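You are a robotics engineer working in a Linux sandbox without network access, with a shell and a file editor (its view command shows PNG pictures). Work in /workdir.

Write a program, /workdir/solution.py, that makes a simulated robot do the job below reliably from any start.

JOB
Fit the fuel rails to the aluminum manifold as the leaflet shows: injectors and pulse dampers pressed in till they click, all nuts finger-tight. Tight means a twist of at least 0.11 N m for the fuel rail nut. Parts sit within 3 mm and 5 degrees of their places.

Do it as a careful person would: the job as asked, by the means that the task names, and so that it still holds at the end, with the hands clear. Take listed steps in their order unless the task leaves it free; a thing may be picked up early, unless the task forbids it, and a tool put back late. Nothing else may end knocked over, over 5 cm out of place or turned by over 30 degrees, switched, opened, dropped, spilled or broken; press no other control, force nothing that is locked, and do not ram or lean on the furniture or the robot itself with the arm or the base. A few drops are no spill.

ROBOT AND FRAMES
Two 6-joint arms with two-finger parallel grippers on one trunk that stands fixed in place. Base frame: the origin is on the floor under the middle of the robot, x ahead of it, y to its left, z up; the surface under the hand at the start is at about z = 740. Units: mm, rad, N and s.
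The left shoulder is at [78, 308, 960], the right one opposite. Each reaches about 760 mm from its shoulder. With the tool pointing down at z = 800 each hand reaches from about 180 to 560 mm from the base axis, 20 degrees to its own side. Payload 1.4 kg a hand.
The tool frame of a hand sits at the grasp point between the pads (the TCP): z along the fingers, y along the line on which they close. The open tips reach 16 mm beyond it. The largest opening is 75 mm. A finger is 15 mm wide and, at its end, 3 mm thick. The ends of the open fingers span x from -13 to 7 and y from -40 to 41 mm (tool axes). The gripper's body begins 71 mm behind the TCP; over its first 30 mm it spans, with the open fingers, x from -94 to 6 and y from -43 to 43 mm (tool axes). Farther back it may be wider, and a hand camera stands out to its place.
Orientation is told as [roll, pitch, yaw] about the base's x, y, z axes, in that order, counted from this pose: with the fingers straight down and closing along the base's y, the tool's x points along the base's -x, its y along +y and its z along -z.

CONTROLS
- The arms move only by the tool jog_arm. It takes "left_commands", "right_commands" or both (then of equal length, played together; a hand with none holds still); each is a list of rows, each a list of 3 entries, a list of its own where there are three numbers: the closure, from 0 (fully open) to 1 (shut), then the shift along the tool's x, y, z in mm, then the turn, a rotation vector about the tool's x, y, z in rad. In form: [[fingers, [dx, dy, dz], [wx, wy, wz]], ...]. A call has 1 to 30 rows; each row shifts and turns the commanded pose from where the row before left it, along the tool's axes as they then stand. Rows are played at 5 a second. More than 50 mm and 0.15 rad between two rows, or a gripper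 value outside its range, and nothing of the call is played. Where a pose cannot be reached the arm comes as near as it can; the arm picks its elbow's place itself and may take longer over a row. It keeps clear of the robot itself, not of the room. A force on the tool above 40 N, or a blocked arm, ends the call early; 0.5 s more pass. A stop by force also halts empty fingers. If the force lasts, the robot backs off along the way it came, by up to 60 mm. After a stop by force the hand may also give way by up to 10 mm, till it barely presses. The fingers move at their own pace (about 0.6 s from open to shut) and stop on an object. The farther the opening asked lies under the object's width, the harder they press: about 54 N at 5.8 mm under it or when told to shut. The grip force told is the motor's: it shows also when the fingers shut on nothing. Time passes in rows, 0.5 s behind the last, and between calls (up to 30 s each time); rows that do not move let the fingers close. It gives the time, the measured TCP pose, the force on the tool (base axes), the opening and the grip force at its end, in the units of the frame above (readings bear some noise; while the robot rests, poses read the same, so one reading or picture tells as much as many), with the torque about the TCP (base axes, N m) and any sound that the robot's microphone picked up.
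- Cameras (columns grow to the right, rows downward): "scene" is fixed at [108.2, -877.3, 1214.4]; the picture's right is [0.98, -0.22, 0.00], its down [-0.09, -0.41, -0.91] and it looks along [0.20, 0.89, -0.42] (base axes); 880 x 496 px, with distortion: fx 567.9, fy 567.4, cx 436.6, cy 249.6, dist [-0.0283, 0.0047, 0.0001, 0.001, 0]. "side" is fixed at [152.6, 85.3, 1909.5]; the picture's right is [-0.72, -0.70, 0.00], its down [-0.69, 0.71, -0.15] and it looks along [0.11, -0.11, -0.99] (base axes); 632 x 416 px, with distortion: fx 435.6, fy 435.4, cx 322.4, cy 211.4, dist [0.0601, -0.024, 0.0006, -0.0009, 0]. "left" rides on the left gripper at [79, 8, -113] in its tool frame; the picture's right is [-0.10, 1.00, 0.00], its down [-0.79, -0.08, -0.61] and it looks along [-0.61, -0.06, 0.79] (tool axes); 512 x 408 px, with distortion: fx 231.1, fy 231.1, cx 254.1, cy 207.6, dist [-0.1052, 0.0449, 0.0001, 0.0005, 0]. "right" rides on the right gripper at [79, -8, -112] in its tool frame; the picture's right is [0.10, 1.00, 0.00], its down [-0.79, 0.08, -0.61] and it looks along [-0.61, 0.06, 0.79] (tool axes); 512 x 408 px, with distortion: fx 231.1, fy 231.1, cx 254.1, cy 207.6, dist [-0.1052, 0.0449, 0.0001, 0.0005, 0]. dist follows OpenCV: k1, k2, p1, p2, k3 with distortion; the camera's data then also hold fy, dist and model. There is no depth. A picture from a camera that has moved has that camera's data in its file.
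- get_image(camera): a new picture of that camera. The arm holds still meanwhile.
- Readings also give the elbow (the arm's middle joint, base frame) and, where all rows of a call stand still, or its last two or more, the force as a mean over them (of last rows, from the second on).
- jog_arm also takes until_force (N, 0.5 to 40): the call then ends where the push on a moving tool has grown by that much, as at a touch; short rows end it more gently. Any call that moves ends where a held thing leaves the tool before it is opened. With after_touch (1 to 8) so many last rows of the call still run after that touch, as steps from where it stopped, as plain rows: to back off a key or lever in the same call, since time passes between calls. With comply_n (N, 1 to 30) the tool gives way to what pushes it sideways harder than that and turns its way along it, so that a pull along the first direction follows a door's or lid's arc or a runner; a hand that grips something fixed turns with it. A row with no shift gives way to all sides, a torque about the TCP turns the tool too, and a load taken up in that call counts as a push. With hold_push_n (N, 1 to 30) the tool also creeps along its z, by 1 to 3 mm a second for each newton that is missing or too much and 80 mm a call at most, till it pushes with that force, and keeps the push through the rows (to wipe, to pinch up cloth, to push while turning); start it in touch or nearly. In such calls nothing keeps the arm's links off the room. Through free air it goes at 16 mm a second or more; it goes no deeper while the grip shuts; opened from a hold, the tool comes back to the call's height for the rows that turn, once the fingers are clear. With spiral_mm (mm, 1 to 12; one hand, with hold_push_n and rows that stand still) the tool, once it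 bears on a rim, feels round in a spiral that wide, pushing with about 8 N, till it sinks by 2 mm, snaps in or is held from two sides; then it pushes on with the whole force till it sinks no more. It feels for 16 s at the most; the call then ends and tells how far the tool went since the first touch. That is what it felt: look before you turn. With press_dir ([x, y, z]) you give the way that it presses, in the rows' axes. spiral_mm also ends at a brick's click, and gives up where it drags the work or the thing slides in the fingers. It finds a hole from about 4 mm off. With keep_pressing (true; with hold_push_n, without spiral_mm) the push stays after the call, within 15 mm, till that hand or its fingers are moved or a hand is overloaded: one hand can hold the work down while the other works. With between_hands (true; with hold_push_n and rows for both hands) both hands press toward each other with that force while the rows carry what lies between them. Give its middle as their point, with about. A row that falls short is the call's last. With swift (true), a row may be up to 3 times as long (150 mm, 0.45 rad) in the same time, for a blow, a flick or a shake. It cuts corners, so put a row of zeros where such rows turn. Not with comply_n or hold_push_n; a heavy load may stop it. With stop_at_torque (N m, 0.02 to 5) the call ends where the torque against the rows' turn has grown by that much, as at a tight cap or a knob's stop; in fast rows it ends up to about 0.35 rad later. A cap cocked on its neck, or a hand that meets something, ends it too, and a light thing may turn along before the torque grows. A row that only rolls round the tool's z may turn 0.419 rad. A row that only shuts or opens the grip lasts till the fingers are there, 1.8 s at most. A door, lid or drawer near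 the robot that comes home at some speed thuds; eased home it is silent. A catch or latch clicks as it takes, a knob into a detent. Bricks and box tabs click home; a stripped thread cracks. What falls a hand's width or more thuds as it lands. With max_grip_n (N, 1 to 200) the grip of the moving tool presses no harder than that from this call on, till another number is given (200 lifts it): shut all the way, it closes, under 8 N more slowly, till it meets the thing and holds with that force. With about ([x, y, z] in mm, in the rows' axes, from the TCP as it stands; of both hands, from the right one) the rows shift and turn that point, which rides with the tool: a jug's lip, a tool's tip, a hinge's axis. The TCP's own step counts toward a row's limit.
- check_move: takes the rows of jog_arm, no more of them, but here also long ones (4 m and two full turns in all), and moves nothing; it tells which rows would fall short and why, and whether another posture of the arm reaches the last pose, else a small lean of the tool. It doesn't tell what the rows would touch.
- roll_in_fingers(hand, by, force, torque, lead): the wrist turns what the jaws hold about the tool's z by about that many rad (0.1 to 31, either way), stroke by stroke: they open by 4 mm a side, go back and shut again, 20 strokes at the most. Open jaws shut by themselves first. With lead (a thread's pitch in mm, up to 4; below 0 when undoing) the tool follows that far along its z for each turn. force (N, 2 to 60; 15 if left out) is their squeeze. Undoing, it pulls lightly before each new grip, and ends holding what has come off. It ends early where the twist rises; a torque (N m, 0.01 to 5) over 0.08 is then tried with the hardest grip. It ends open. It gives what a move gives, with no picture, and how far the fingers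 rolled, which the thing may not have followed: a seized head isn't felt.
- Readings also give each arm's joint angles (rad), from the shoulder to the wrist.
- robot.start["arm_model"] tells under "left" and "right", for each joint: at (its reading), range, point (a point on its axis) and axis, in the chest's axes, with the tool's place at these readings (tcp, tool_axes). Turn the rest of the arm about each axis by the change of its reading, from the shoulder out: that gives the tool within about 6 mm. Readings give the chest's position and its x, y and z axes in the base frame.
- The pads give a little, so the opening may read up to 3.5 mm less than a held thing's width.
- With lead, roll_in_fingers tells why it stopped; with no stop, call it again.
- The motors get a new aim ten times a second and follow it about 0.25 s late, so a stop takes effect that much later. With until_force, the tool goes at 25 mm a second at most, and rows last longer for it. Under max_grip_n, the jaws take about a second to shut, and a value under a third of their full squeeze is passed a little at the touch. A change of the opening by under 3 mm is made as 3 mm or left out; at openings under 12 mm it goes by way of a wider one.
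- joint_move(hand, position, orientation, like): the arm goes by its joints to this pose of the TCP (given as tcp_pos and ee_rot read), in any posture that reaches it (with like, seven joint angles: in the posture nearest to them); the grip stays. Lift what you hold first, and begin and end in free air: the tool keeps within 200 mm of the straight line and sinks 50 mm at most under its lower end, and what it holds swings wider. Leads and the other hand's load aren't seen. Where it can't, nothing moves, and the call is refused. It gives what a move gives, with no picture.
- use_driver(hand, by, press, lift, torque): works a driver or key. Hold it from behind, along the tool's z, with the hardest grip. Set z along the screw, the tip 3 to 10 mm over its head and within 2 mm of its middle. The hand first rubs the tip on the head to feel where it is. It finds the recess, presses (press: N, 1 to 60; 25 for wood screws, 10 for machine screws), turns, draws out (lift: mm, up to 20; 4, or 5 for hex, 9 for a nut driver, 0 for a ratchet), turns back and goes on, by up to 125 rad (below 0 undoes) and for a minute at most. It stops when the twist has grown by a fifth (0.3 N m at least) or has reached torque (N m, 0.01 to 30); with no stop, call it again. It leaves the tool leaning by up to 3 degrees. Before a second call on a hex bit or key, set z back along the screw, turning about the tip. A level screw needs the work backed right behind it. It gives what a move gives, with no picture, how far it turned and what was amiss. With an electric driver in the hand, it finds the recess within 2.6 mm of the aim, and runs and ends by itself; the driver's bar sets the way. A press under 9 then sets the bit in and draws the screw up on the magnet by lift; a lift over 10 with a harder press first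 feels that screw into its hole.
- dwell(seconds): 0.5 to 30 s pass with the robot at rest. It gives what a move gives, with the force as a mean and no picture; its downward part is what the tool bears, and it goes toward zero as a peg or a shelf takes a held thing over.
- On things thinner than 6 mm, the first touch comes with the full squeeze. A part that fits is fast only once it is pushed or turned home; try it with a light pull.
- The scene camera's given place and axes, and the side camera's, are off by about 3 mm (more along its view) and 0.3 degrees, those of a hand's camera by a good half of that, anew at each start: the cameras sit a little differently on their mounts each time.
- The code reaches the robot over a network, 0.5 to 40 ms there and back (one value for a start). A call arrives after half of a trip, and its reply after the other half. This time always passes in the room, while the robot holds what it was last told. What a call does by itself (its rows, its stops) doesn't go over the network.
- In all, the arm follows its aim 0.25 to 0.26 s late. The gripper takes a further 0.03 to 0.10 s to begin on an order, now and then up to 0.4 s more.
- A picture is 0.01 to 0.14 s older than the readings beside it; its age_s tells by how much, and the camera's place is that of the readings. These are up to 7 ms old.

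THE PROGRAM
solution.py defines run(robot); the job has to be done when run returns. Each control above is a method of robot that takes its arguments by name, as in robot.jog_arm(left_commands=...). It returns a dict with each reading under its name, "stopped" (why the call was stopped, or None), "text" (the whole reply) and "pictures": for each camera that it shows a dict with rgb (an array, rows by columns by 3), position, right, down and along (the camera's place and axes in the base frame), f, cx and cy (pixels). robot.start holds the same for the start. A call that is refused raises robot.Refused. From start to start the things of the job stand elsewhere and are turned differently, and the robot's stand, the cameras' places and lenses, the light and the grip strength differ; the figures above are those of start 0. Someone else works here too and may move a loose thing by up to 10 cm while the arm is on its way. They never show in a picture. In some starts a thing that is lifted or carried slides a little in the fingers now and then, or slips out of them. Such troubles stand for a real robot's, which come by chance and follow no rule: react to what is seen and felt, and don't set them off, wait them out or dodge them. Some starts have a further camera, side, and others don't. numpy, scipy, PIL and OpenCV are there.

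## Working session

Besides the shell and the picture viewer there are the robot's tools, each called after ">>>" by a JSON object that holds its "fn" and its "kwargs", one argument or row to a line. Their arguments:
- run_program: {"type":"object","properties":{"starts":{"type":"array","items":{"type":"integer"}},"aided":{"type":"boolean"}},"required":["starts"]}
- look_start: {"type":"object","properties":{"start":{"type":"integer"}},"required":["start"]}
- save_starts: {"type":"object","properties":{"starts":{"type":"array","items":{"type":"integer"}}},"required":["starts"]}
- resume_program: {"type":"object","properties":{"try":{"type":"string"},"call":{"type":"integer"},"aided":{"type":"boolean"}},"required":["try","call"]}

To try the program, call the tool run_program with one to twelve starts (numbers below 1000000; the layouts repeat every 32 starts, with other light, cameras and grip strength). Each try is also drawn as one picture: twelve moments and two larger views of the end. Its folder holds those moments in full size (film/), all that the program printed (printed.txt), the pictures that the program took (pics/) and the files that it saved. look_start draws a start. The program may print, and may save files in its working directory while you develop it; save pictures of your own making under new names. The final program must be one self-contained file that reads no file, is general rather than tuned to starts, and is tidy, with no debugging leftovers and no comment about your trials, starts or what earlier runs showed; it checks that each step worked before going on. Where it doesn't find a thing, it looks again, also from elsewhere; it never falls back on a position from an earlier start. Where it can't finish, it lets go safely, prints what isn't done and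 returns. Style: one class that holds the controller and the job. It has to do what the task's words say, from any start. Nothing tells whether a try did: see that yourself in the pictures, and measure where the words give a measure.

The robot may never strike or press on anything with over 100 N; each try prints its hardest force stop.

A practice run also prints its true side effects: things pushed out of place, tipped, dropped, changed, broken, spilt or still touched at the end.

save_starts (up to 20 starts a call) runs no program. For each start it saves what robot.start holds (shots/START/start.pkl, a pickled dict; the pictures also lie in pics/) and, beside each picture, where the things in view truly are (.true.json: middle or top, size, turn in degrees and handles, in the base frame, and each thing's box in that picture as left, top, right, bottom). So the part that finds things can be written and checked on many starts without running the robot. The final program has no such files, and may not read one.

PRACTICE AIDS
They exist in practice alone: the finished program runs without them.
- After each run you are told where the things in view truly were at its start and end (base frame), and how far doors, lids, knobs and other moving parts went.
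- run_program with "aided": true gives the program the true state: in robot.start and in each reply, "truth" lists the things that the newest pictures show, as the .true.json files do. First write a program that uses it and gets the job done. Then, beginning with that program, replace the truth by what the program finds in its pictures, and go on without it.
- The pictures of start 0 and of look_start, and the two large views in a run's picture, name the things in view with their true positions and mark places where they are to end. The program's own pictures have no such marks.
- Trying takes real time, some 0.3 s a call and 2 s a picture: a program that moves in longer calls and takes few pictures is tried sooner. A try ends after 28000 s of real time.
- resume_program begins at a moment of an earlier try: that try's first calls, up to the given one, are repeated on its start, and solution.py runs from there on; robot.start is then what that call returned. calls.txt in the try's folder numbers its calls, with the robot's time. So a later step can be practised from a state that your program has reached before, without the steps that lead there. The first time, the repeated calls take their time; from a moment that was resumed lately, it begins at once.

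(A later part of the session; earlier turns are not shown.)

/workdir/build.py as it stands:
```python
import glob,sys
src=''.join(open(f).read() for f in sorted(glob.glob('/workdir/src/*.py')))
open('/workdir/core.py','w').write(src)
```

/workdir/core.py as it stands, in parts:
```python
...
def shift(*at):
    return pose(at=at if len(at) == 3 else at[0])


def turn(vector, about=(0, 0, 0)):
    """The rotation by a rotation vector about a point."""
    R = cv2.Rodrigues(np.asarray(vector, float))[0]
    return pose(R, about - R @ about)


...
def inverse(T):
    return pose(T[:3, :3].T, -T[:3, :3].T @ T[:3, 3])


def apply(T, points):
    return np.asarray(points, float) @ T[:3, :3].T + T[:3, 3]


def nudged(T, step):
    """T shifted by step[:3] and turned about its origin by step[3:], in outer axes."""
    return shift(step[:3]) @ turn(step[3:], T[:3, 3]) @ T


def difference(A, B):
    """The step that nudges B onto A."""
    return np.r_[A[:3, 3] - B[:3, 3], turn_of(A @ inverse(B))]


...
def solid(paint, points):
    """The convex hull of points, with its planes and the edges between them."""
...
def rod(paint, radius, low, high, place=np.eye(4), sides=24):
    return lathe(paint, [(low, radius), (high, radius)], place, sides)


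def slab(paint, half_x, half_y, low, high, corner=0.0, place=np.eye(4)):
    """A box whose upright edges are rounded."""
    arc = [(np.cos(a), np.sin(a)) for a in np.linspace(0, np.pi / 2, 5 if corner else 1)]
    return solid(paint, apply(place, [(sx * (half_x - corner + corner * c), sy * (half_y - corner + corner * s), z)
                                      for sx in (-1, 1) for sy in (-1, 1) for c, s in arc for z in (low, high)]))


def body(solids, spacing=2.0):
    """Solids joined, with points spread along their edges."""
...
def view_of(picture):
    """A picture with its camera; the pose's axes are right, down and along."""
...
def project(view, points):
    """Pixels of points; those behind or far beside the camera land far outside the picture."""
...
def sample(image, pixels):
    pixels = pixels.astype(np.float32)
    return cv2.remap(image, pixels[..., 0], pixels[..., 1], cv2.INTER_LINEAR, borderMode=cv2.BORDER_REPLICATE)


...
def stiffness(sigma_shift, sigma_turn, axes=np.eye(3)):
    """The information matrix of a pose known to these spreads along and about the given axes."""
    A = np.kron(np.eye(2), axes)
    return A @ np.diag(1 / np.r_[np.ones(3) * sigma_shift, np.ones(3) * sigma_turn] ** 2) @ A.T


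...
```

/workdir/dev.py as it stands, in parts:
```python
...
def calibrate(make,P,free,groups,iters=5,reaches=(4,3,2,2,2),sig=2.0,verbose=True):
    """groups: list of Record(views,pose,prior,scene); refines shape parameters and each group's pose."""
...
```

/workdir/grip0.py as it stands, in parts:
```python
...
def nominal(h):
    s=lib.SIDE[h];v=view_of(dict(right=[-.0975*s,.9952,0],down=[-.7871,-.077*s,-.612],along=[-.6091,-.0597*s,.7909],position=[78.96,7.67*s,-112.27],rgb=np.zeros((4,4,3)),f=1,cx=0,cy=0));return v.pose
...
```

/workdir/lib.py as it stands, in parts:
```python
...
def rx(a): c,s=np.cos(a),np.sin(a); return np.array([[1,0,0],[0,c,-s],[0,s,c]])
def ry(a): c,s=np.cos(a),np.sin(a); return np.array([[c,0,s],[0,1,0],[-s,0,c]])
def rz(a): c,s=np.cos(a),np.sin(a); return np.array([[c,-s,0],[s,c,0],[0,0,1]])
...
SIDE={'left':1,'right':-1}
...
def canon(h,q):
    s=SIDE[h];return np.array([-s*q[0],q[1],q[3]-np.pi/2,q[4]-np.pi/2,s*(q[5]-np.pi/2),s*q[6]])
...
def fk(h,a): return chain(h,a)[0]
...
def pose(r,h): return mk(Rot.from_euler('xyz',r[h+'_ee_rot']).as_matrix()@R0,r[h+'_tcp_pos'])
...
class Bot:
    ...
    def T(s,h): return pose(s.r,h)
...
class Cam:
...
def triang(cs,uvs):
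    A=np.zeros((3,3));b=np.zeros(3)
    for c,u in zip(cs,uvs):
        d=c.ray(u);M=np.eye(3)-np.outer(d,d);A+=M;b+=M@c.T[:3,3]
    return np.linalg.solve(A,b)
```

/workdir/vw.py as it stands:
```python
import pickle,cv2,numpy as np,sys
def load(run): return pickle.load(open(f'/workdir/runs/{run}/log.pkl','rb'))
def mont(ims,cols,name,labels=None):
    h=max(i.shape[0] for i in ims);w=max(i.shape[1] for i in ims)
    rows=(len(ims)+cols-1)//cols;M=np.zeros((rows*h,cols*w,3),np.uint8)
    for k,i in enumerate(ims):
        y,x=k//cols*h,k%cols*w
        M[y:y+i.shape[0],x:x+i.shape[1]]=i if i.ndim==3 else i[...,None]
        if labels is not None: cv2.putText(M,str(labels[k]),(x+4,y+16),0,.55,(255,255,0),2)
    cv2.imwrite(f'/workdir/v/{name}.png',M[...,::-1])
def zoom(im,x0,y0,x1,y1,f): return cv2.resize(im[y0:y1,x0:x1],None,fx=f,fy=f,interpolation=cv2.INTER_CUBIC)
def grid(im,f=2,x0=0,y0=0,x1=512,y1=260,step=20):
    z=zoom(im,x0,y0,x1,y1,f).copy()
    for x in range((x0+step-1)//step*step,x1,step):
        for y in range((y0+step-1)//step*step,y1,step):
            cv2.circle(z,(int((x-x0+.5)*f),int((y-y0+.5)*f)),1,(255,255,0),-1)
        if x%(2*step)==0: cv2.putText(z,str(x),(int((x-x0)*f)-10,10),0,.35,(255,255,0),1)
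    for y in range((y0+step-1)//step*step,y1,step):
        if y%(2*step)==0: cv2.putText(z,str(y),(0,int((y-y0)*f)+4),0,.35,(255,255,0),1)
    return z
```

```bash
cd /workdir; export OMP_NUM_THREADS=1; cat > cal5.py <<'E'
from dev import *
import lib
from grip0 import nominal
D=pickle.load(open('cal7b.pkl','rb'))
S=[d for d in D if d['tag'] not in('close',)]
sc=90/88
def fkp(h,a,dl):
    R=lib.rz(a[0]);p=np.array([60.,300*lib.SIDE[h],960])+R@[20,0,0]
    R=R@lib.rx(dl[6]/100)@lib.ry(a[1]);p=p+R@[0,0,264+dl[0]]
    R=R@lib.rz(dl[7]/100)@lib.rx(dl[8]/100)@lib.ry(a[2]);p=p+R@[245+dl[1],0,60]
    R=R@lib.rz(dl[9]/100)@lib.rx(dl[10]/100)@lib.ry(a[3]);p=p+R@[dl[3],dl[4],-74+dl[2]]
    R=R@lib.rz(dl[11]/100)@lib.rx(a[4])@lib.rz(a[5]);return pose(R@lib.R0,p+R@[-44,0,-166.3+dl[5]])
G=dict(off=(6,10),sag=(6,20),back=(6,300),mount=(6,[60,60,60,400,400,400]),base=(6,10),tilt=(2,10),scale=(6,10),links=(6,.1),skew=(6,.3),sg=(6,300))
for use in (['off','sag','back','mount'],['off','sag','back','mount','tilt'],['off','sag','back','mount','base'],['off','sag','back','mount','scale'],['off','sag','back','mount','links'],['off','sag','back','mount','skew'],['off','sag','back','mount','scale','tilt'],list(G)):
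  for h in ('left','right'):
    SS=[d for d in S if d['h']==h];am=np.mean([d['a'] for d in SS],0)
    def un(x):
        p={k:np.zeros(n) for k,(n,w) in G.items()};i=0
        for k in use: p[k]=x[i:i+G[k][0]];i+=G[k][0]
        return p
    def f(x):
        p=un(x);TM=nudged(shift(400,50,745.5),np.r_[x[-5:-2]*100,0,0,x[-2]]);out=[];Mt=nudged(nominal(h),p['mount']*[100,100,100,1,1,1])
        B=shift(p['base'][:3]*100)@turn(p['base'][3:]*[1,1,0]+np.r_[p['tilt'],0],np.array([60,300*lib.SIDE[h],900.]))
        for d in SS:
            C=d['cam'].copy();C[:3,3]*=sc*(1+x[-1])
            out.append(difference(B@fkp(h,d['a']+p['off']+p['sag']*d['g']/10+p['back']*np.tanh(d['e']/.002)+p['scale']*(d['a']-am)+p['sg']*np.tanh(d['g']/.05),np.r_[p['links'],p['skew']])@Mt,TM@C)*[1,1,1,400,400,400])
        return np.concatenate(out+[p[k]*G[k][1] for k in use]+[x[-5:]*[100,100,60,500,300]])
    n=sum(G[k][0] for k in use)+5;x=np.zeros(n)
    for it in range(5):
        r=f(x);J=np.array([(f(x+1e-5*e)-r)/1e-5 for e in np.eye(n)]).T;w=1/np.sqrt(1+(r/(1 if it>1 else 100))**2)
        x-=np.linalg.lstsq(J*w[:,None],r*w,rcond=None)[0]
    r=f(x)[:6*len(SS)].reshape(-1,6);p=un(x)
    print(h,use[4:],'rms',np.sqrt(np.mean(r**2,0))*[1,1,1,.143,.143,.143],'man',x[-5:]*[100,100,100,57,100])
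    print('    ',*[f'{k}{p[k]*(1 if k=="links" else .57 if k=="skew" else 100 if k in("base","mount","scale") else 57.3)}' for k in use if k not in('back','mount')])
E
python cal5.py | sed 's/  */ /g'
```

```text
left [] rms [0.42 0.42 0.64 0.11 0.11 0.12] man [-19.4 0.38 4.78 -0.02 0.35]
 off[-0.82 -0.36 -0.32 5.09 2.12 -2.49] sag[0. 0.66 0.82 3.51 0.22 0.23]
right [] rms [0.61 0.44 1.01 0.13 0.07 0.16] man [ 7.95 -0.3 1.58 0.06 0.09]
 off[ 0.15 -0.2 -0.44 -1.57 -1.48 -1.47] sag[-0. 0.46 0.66 2.54 -4.45 -0.49]
left ['tilt'] rms [0.34 0.39 0.39 0.06 0.07 0.09] man [-22.83 0.31 7.05 -0.02 0.11]
 off[-0.78 -0.27 0.99 5.1 1.45 -2.44] sag[-0. 0.41 -0.95 6.62 4.9 0.24] tilt[ 0.33 -0.73]
right ['tilt'] rms [0.42 0.45 0.28 0.08 0.07 0.08] man [ 4.71 0.64 2.16 -0.02 0.19]
 off[ 0.17 0.4 0.39 -1.69 -0.69 -1.84] sag[ 0. 0.52 -0.41 4.04 5.57 -0.01] tilt[-0.07 -1.21]
left ['base'] rms [0.34 0.39 0.39 0.06 0.07 0.09] man [-0.04 0.01 0.13 0. 0.06]
 off[-0.76 -0.37 1.06 5.14 1.43 -2.44] sag[-0. 0.46 -1.03 6.81 5.52 0.23] base[23.06 -0.6 -7.45 0.57 -1.34 0. ]
right ['base'] rms [0.43 0.44 0.28 0.08 0.07 0.08] man [0.04 0.01 0.07 0. 0.18]
 off[ 0.19 0.38 0.31 -1.62 -0.68 -1.84] sag[ 0. 0.52 -0.42 4.02 5.02 -0.03] base[-4.59 -0.87 -2.5 -0.18 -2.06 -0. ]
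left ['scale'] rms [0.43 0.42 0.63 0.11 0.11 0.12] man [-19.71 0.82 5.54 -0.05 0.09]
 off[-0.81 0.11 -0.42 5.1 2.12 -2.53] sag[ 0. -0.07 1.29 1.62 -0.1 0.15] scale[-0.17 0.44 -0.5 -0.52 -0.05 -0.04]
right ['scale'] rms [0.64 0.44 0.93 0.13 0.07 0.16] man [ 5.85 -0.3 3.11 0.2 -0.05]
 off[ 0.29 -0.83 0.49 -1.46 -1.47 -1.47] sag[ 0. 0.8 -0.52 -0.2 -0.41 -0.25] scale[ 0.24 -1.02 -0.94 -1.16 0.44 0.11]
left ['links'] rms [0.44 0.4 0.6 0.11 0.11 0.12] man [-18.5 -0.01 1.85 0.01 0.7 ]
 off[-0.78 -1.03 0.17 4.97 2.13 -2.49] sag[-0. 0.85 1.14 3.76 -0.04 0.25] links[-0.52 1. -2.15 2.2 -0.05 1.43]
right ['links'] rms [0.58 0.43 1. 0.13 0.07 0.16] man [ 5.04 -0.1 0.3 0.21 -0.08]
 off[ 0.2 -0.59 0.09 -1.78 -1.44 -1.38] sag[-0. 0.58 0.49 4.01 -4.81 -0.43] links[-0.97 -1.08 -2.73 0.28 1.54 -1.37]
left ['skew'] rms [0.38 0.41 0.59 0.1 0.11 0.09] man [-20.17 0.45 4.65 -0.03 0.35]
 off[-0.87 -0.59 0.4 5.04 1.45 -2.63] sag[ 0. 0.7 -0.28 5.38 1.09 0.2 ] skew[ 0.47 0.24 0.13 -0.09 0.05 0.21]
right ['skew'] rms [0.46 0.42 1.03 0.13 0.08 0.09] man [ 7.04 -0.18 1.96 0.03 0.05]
 off[ 0.08 -0.32 0.03 -1.71 -0.69 -1.39] sag[-0. 0.5 0.11 3.51 -2.58 -0.19] skew[-0.65 -0.03 0.04 -0.07 -0.16 -0.26]
left ['scale', 'tilt'] rms [0.34 0.4 0.39 0.06 0.07 0.09] man [-23.19 0.34 6.98 -0.02 0.15]
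 off[-0.78 0. 0.62 5.15 1.46 -2.43] sag[ 0. -0.03 -0.07 5.6 0.38 0.19] scale[ 0.18 0.67 0.03 -0.12 -0.38 -0.06] tilt[ 0.34 -0.77]
right ['scale', 'tilt'] rms [0.41 0.46 0.26 0.07 0.07 0.08] man [3.97 0.27 3.75 0. 0.03]
 off[ 0.2 0.08 0.45 -1.4 -0.7 -1.85] sag[ 0. 0.77 -0.47 0.28 -0.02 -0.08] scale[-0.08 -0.45 -0.39 -0.87 -0.65 -0. ] tilt[-0.05 -1.24]
left ['base', 'tilt', 'scale', 'links', 'skew', 'sg'] rms [0.35 0.39 0.35 0.05 0.06 0.08] man [-0.04 0.01 0.14 0. 0.02]
 off[-0.7 -0.02 0.72 5.2 1.46 -2.49] sag[ 0. -0.18 -0.16 2.24 -0. 0.06] base[23.32 -1.01 -7.74 0.33 -0.7 -0. ] tilt[ 0.19 -0.4 ] scale[ 0.13 0.48 -0.54 -0.86 -0.51 -0.03] links[ 0.1 0.9 -0.11 -0.81 -1.06 1.24] skew[-0.28 0.07 0.14 -0.08 0.13 0.12] sg[-0. -0. 0. 0.16 0.04 0.06]
right ['base', 'tilt', 'scale', 'links', 'skew', 'sg'] rms [0.4 0.41 0.27 0.06 0.07 0.08] man [0.03 0. 0.09 0. 0. ]
 off[ 0.25 0.11 0.34 -1.37 -0.79 -1.92] sag[-0. 0.72 -0.22 0.46 0. 0.01] base[-3.46 -0.26 -3.59 -0.02 -1.11 0. ] tilt[-0.01 -0.64] scale[-0.02 -0.24 -0.24 -0.74 -0.49 -0.02] links[ 0. -0.27 -0.48 -0.03 0.32 -2.14] skew[ 0.14 0.06 0.13 -0.18 -0.11 0.2 ] sg[ 0. 0. 0. -0.01 0.03 0.01]
```

```bash
cd /workdir; export OMP_NUM_THREADS=1; cat > t2.py <<'E'
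from dev import *
import lib
print(np.array([difference(lib.fk(h,lib.canon(h,s[h+'_joint angles'])),lib.pose(s,h)) for i in range(32) for s in [pickle.load(open(f'shots/{i}/start.pkl','rb'))] for h in('left','right')]).std(0))
print([pickle.load(open(f'shots/{i}/start.pkl','rb'))['pictures']['scene']['position'] for i in range(32)])
L=load('007_start0');print({k:v for k,v in L[5]['pic'].items() if k!='rgb'})
for h in('left','right'):
    A=np.array([difference(inverse(lib.pose(l['r'],h))@view_of(l['pic']).pose,np.eye(4)) for l in load('007_start0')+load('006_start0') if l['cam']==h]);print(np.median(A,0)*[1,1,1,1e3,1e3,1e3],A.std(0))
SH=body([slab('robot',150,420,850,900,0,shift(0,0,0)),rod('robot',45,900,990,shift(60,300,0)),rod('robot',45,900,990,shift(60,-300,0))],8)
ims=[]
for i,c in ((0,'scene'),(7,'side'),(1,'scene'),(2,'scene'),(5,'scene'),(9,'scene')):
    v=view_of(pickle.load(open(f'shots/{i}/start.pkl','rb'))['pictures'][c]);im=np.clip(v.image,0,255);im=(255*(im/255)**.7).astype(np.uint8).copy()
    for u in project(v,SH.points): cv2.circle(im,(int(u[0]),int(u[1])),1,(255,255,0),-1)
    ims.append(im)
mont(ims,2,'a')
E
python t2.py
```

```text
[0.24 0.23 0.21 0.   0.   0.  ]
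[array([ 108.2, -877.3, 1214.4]), array([  223.7, -1003.6,  1123.8]), array([ 663.4,  544.7, 1667. ]), array([  57.3, -924.9, 1085.7]), array([ 604.4, -756.6, 1491.1]), array([  92.4, -748.4, 1266.2]), array([ 306.2, -944.2, 1127.3]), array([  354.5, -1032.5,  1730.1]), array([ 733.9,  428.7, 1688.7]), array([ 663.6, -789.8, 1424.8]), array([ 716.3, -751.7, 1572.9]), array([ 656.7,  656.4, 1450. ]), array([ 191.9, -835.9, 1397.8]), array([ 577.7, -695.2, 1508.3]), array([ 373.8, -610.7, 1662.9]), array([ 615.5, -756.2, 1413.9]), array([ 796.7,  559.4, 1590.3]), array([ 671.1, -770.7, 1400.3]), array([ 208.5, -757.9, 1560. ]), array([ -37.8, -738.6, 1435.8]), array([  172.6, -1007.8,  1210.5]), array([-398.8,  762.9, 2311.9]), array([ 419.4, -904.1, 1805.9]), array([ 187.8, -957.1, 1401.3]), array([ 728.6, -913.3, 1743.9]), array([ 686.6,  691.2, 1468.4]), array([ 104.4, -853.5, 1068.8]), array([  61.1, 1064.4, 1559.8]), array([ 148.4, -902.9, 1177.4]), array([ 581.8,  758.7, 1579.7]), array([ 704.6,  616.6, 1469.2]), array([ 257. ,  792.4, 1579. ])]
{'position': array([ 554.7,  -49.6, 1041.8]), 'right': array([-0.54, -0.81, -0.23]), 'down': array([-0.69,  0.27,  0.67]), 'along': array([-0.48,  0.52, -0.71]), 'f': 231.1, 'cx': 254.1, 'cy': 207.6, 'fy': 231.1, 'dist': array([-0.11,  0.04,  0.  ,  0.  ,  0.  ]), 'model': 'radial', 'age_s': 0.036}
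[  79.48    7.44 -112.42 -496.55 -547.16 1600.87] [0.49 0.4  0.26 0.   0.   0.  ]
[  78.59   -8.04 -112.21 -533.39 -483.48 1415.01] [0.42 0.45 0.26 0.   0.   0.  ]
```

View /workdir/v/a.png

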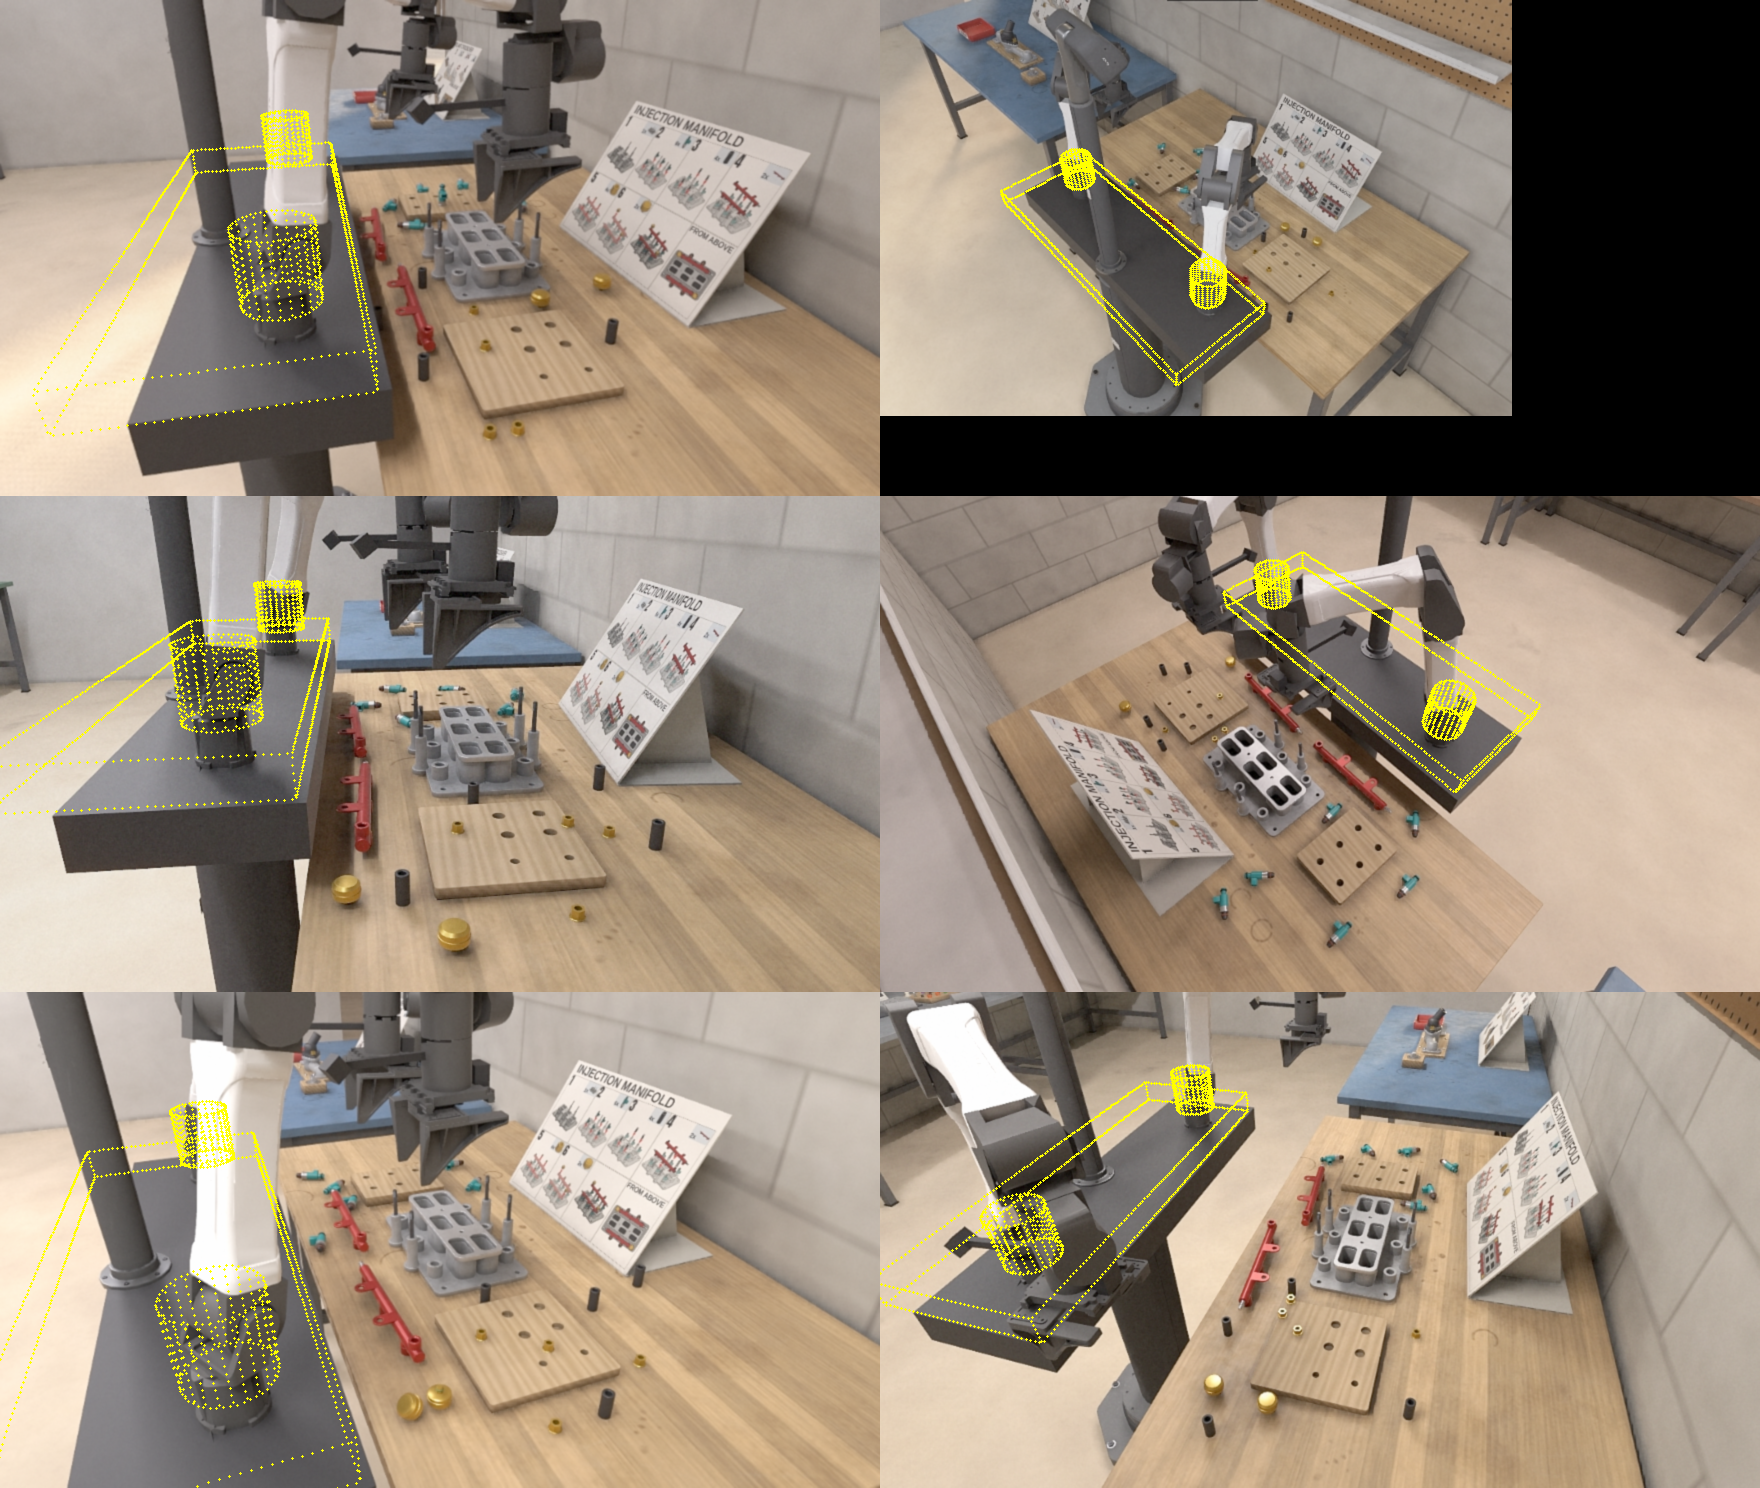

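```bash
cd /workdir; export OMP_NUM_THREADS=1; cat > t2.py <<'E'
from dev import *
import lib
C={i:lib.Cam(pickle.load(open(f'shots/{i}/start.pkl','rb'))['pictures']['scene']) for i in (0,1,2,5,9)}
for n,o in dict(ft={0:(390,391),1:(309,308),9:(176,355)},fb={0:(391,437),1:(309,357),9:(177,378)},bt={0:(129,426),1:(53,321),9:(35,324)},lt={2:(574,298),9:(375,116),0:(346,160)},pole={0:(215,238),5:(135,282),9:(212,182),2:(498,153)},
   ).items(): print(n,lib.triang([C[i] for i in o],list(o.values())))
# boards from the top, from calibrated hand views
res=pickle.load(open('man32.pkl','rb'));ims=[]
for i,m in ((5,(450,100)),(9,(550,50)),(11,(500,-100)),(4,(500,50))):
    v=view_of(pickle.load(open(f'shots/{i}/start.pkl','rb'))['pictures']['side']);T=res[i,'side'][0].pose;print(T[:3,3])
    for c in (290,-297):
        xs,ys=np.arange(110,-130,-.5),c+np.arange(120,-120,-.5)
        g=np.stack([*np.meshgrid(xs,ys,indexing='ij'),np.full((len(xs),len(ys)),16.)],-1);im=sample(v.image,project(v,apply(T,g))).astype(np.uint8).copy()
        for x in range(0,480,40):
            for y in range(20,480,40): cv2.circle(im,(x,y),3 if (x,y)==(240,220) else 1,(0,0,255),-1)
        ims.append(im)
mont(ims,4,'a')
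E
python t2.py
```

```text
ft [ 163.18 -412.24  840.28]
fb [ 159.14 -424.91  793.09]
bt [ -82.29 -424.92  849.05]
lt [172.57 419.75 861.44]
pole [-52.64   7.55 855.  ]
[444.27  98.84 733.56]
[550.    54.35 734.64]
[ 505.91 -100.01  731.14]
[500.65  49.7  734.77]
```

View /workdir/v/a.png

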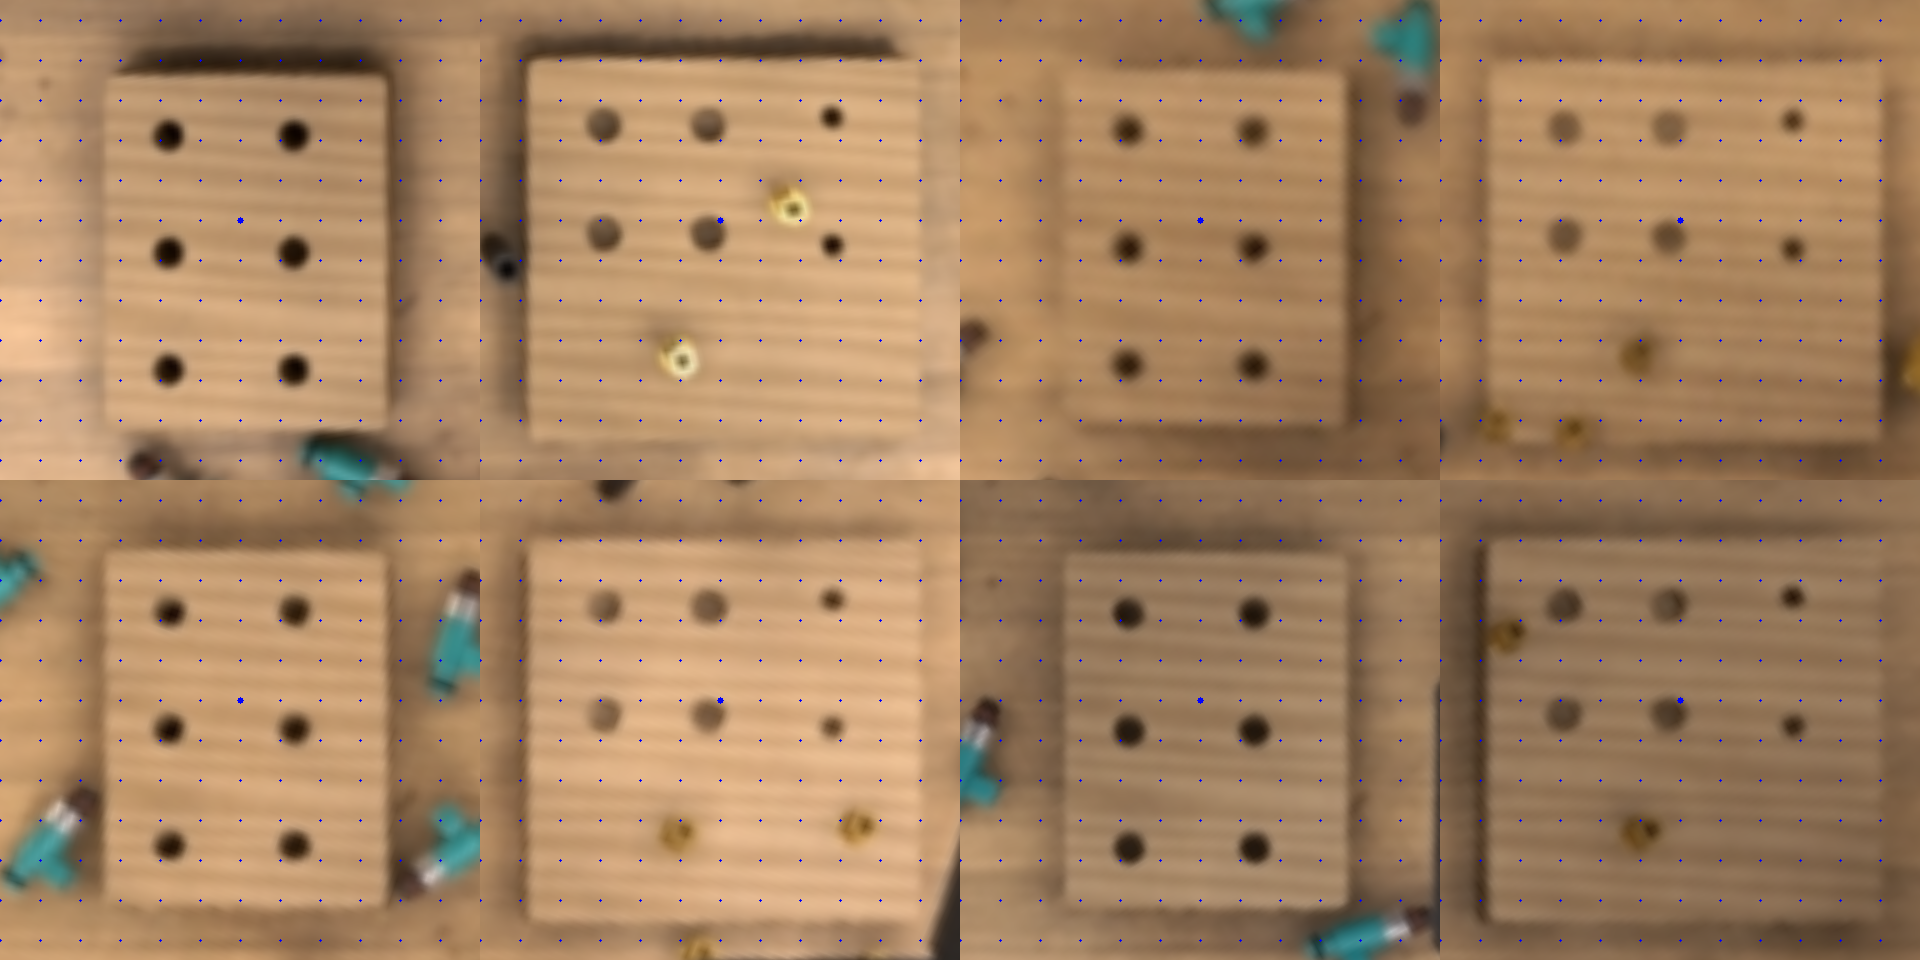

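```bash
cd /workdir; export OMP_NUM_THREADS=1; cat > t2.py <<'E'
from dev import *
def sh(p): return body([slab('robot',(p['x1']-p['x0'])/2,p['y'],p['z0'],p['z1'],0,shift((p['x1']+p['x0'])/2,0,0))],6)
G=[]
for i in range(32):
    s=pickle.load(open(f'shots/{i}/start.pkl','rb'))
    for c in('scene','side'): G.append(Record(views=[view_of(s['pictures'][c])],pose=np.eye(4),prior=stiffness(4,.004)))
P=calibrate(sh,dict(x0=-85,x1=168,y=424,z0=797,z1=850),['x0','x1','y','z0','z1'],G,iters=8,reaches=(8,6,5,4,3,3),sig=20,verbose=False)
def lf(p):
    c,s=np.cos(p['a']/100),np.sin(p['a']/100)
    return body([solid('paper',[(h*s+d,y,p['z']+h*c) for h in (0,p['h']) for y in(-p['w'],p['w']) for d in(0,2)])],8)
G=[]
s=pickle.load(open(f'shots/0/start.pkl','rb'))
G=[Record(views=[view_of(s['pictures'][c]) for c in('scene','side')],pose=shift(631,-32,740)@turn(Z*.075),prior=stiffness([10,10,2],[.003,.003,.05]))]
P=calibrate(lf,dict(a=49,z=7,h=297,w=210),['a','z','h','w'],G,iters=6,sig=10);print(G[0].pose)
P=pickle.load(open('manP.pkl','rb'));print({k:round(v*90/88,2) for k,v in P.items()})
print(pickle.load(open('gripP.pkl','rb')))
E
python t2.py | sed 's/np.float64//g'
```

```text
x0=-78.72(0.69) x1=162.59(0.65) y=432.40(0.37) z0=793.64(0.86) z1=857.26(0.80)
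score 0.534 step 4.56
score 0.691 step 1.25
score 0.748 step 0.84
score 0.751 step 0.18
score 0.751 step 0.05
score 0.75 step 0.01
a=53.14(0.54) z=9.43(2.02) h=296.99(0.73) w=210.21(0.27)
[[  1.    -0.07   0.   627.91]
 [  0.07   1.    -0.   -30.35]
 [ -0.     0.     1.   740.09]
 [  0.     0.     0.     1.  ]]
{'px': (83.99), 'py': (145.8), 'pt': (2.62), 'pr': (14.06), 'hx': (65.93), 'hy': (131.93), 'hr': (4.13), 'fx': (41.89), 'fy': (128.04), 'fz': (48.53), 'fr': (13.76), 'ox': (19.97), 'oa': (14.68), 'ob': (27.78), 'orr': (9.62), 'bx': (66.08), 'bz': (24.22), 'bh': (7.3), 'sx': (89.87), 'pz': (54.78), 'pr2': (8.93), 'sr': (3.41), 'sz': (103.74), 'tr': (3.72), 'fo': (15.06), 'tl': (13.74), 'so': (44.96), 'oo': 90.0}
{'f': (6.569176898407307), 'df': (2.5610901293373076), 'b0': (-4.981097719125568), 'b1': (-20.053920433724766), 'b2': (-31.579174141696416), 'b3': (-52.09127569318583), 'b4': (-76.21992148468463), 'b5': (-90.67415525334795), 't0': (2.779362479939742), 't1': (5.288129868108701), 't2': (10.170080435971773), 't3': (18.89580874355869), 't4': (23.15115802942348), 't5': (16.558676275489226), 'z0': (14.687499281065108)}
```

```bash
cd /workdir; ls; wc -l src/*.py *.py
```

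```text
__pycache__
ba0.py
build.py
cal1.py
cal2.py
cal3.py
cal4.py
cal5.py
cal7.pkl
cal7b.pkl
core.py
dev.py
grip0.py
gripP.pkl
groups.pkl
kin0.py
lib.py
man0.py
man1.py
man2.py
man32.pkl
manP.pkl
man_poses.pkl
parts0.py
pics
runs
shots
solution.py
src
start0
t1.py
t2.py
tab.py
truth.pkl
v
vw.py
  188 src/a_geometry.py
  149 src/c_vision.py
   82 src/e_finder.py
   36 ba0.py
    3 build.py
   28 cal1.py
   24 cal2.py
   22 cal3.py
   22 cal4.py
   34 cal5.py
  419 core.py
   53 dev.py
   40 grip0.py
   28 kin0.py
  104 lib.py
   28 man0.py
    5 man1.py
   36 man2.py
   49 parts0.py
   24 solution.py
    5 t1.py
   16 t2.py
   16 tab.py
   20 vw.py
 1431 total
```

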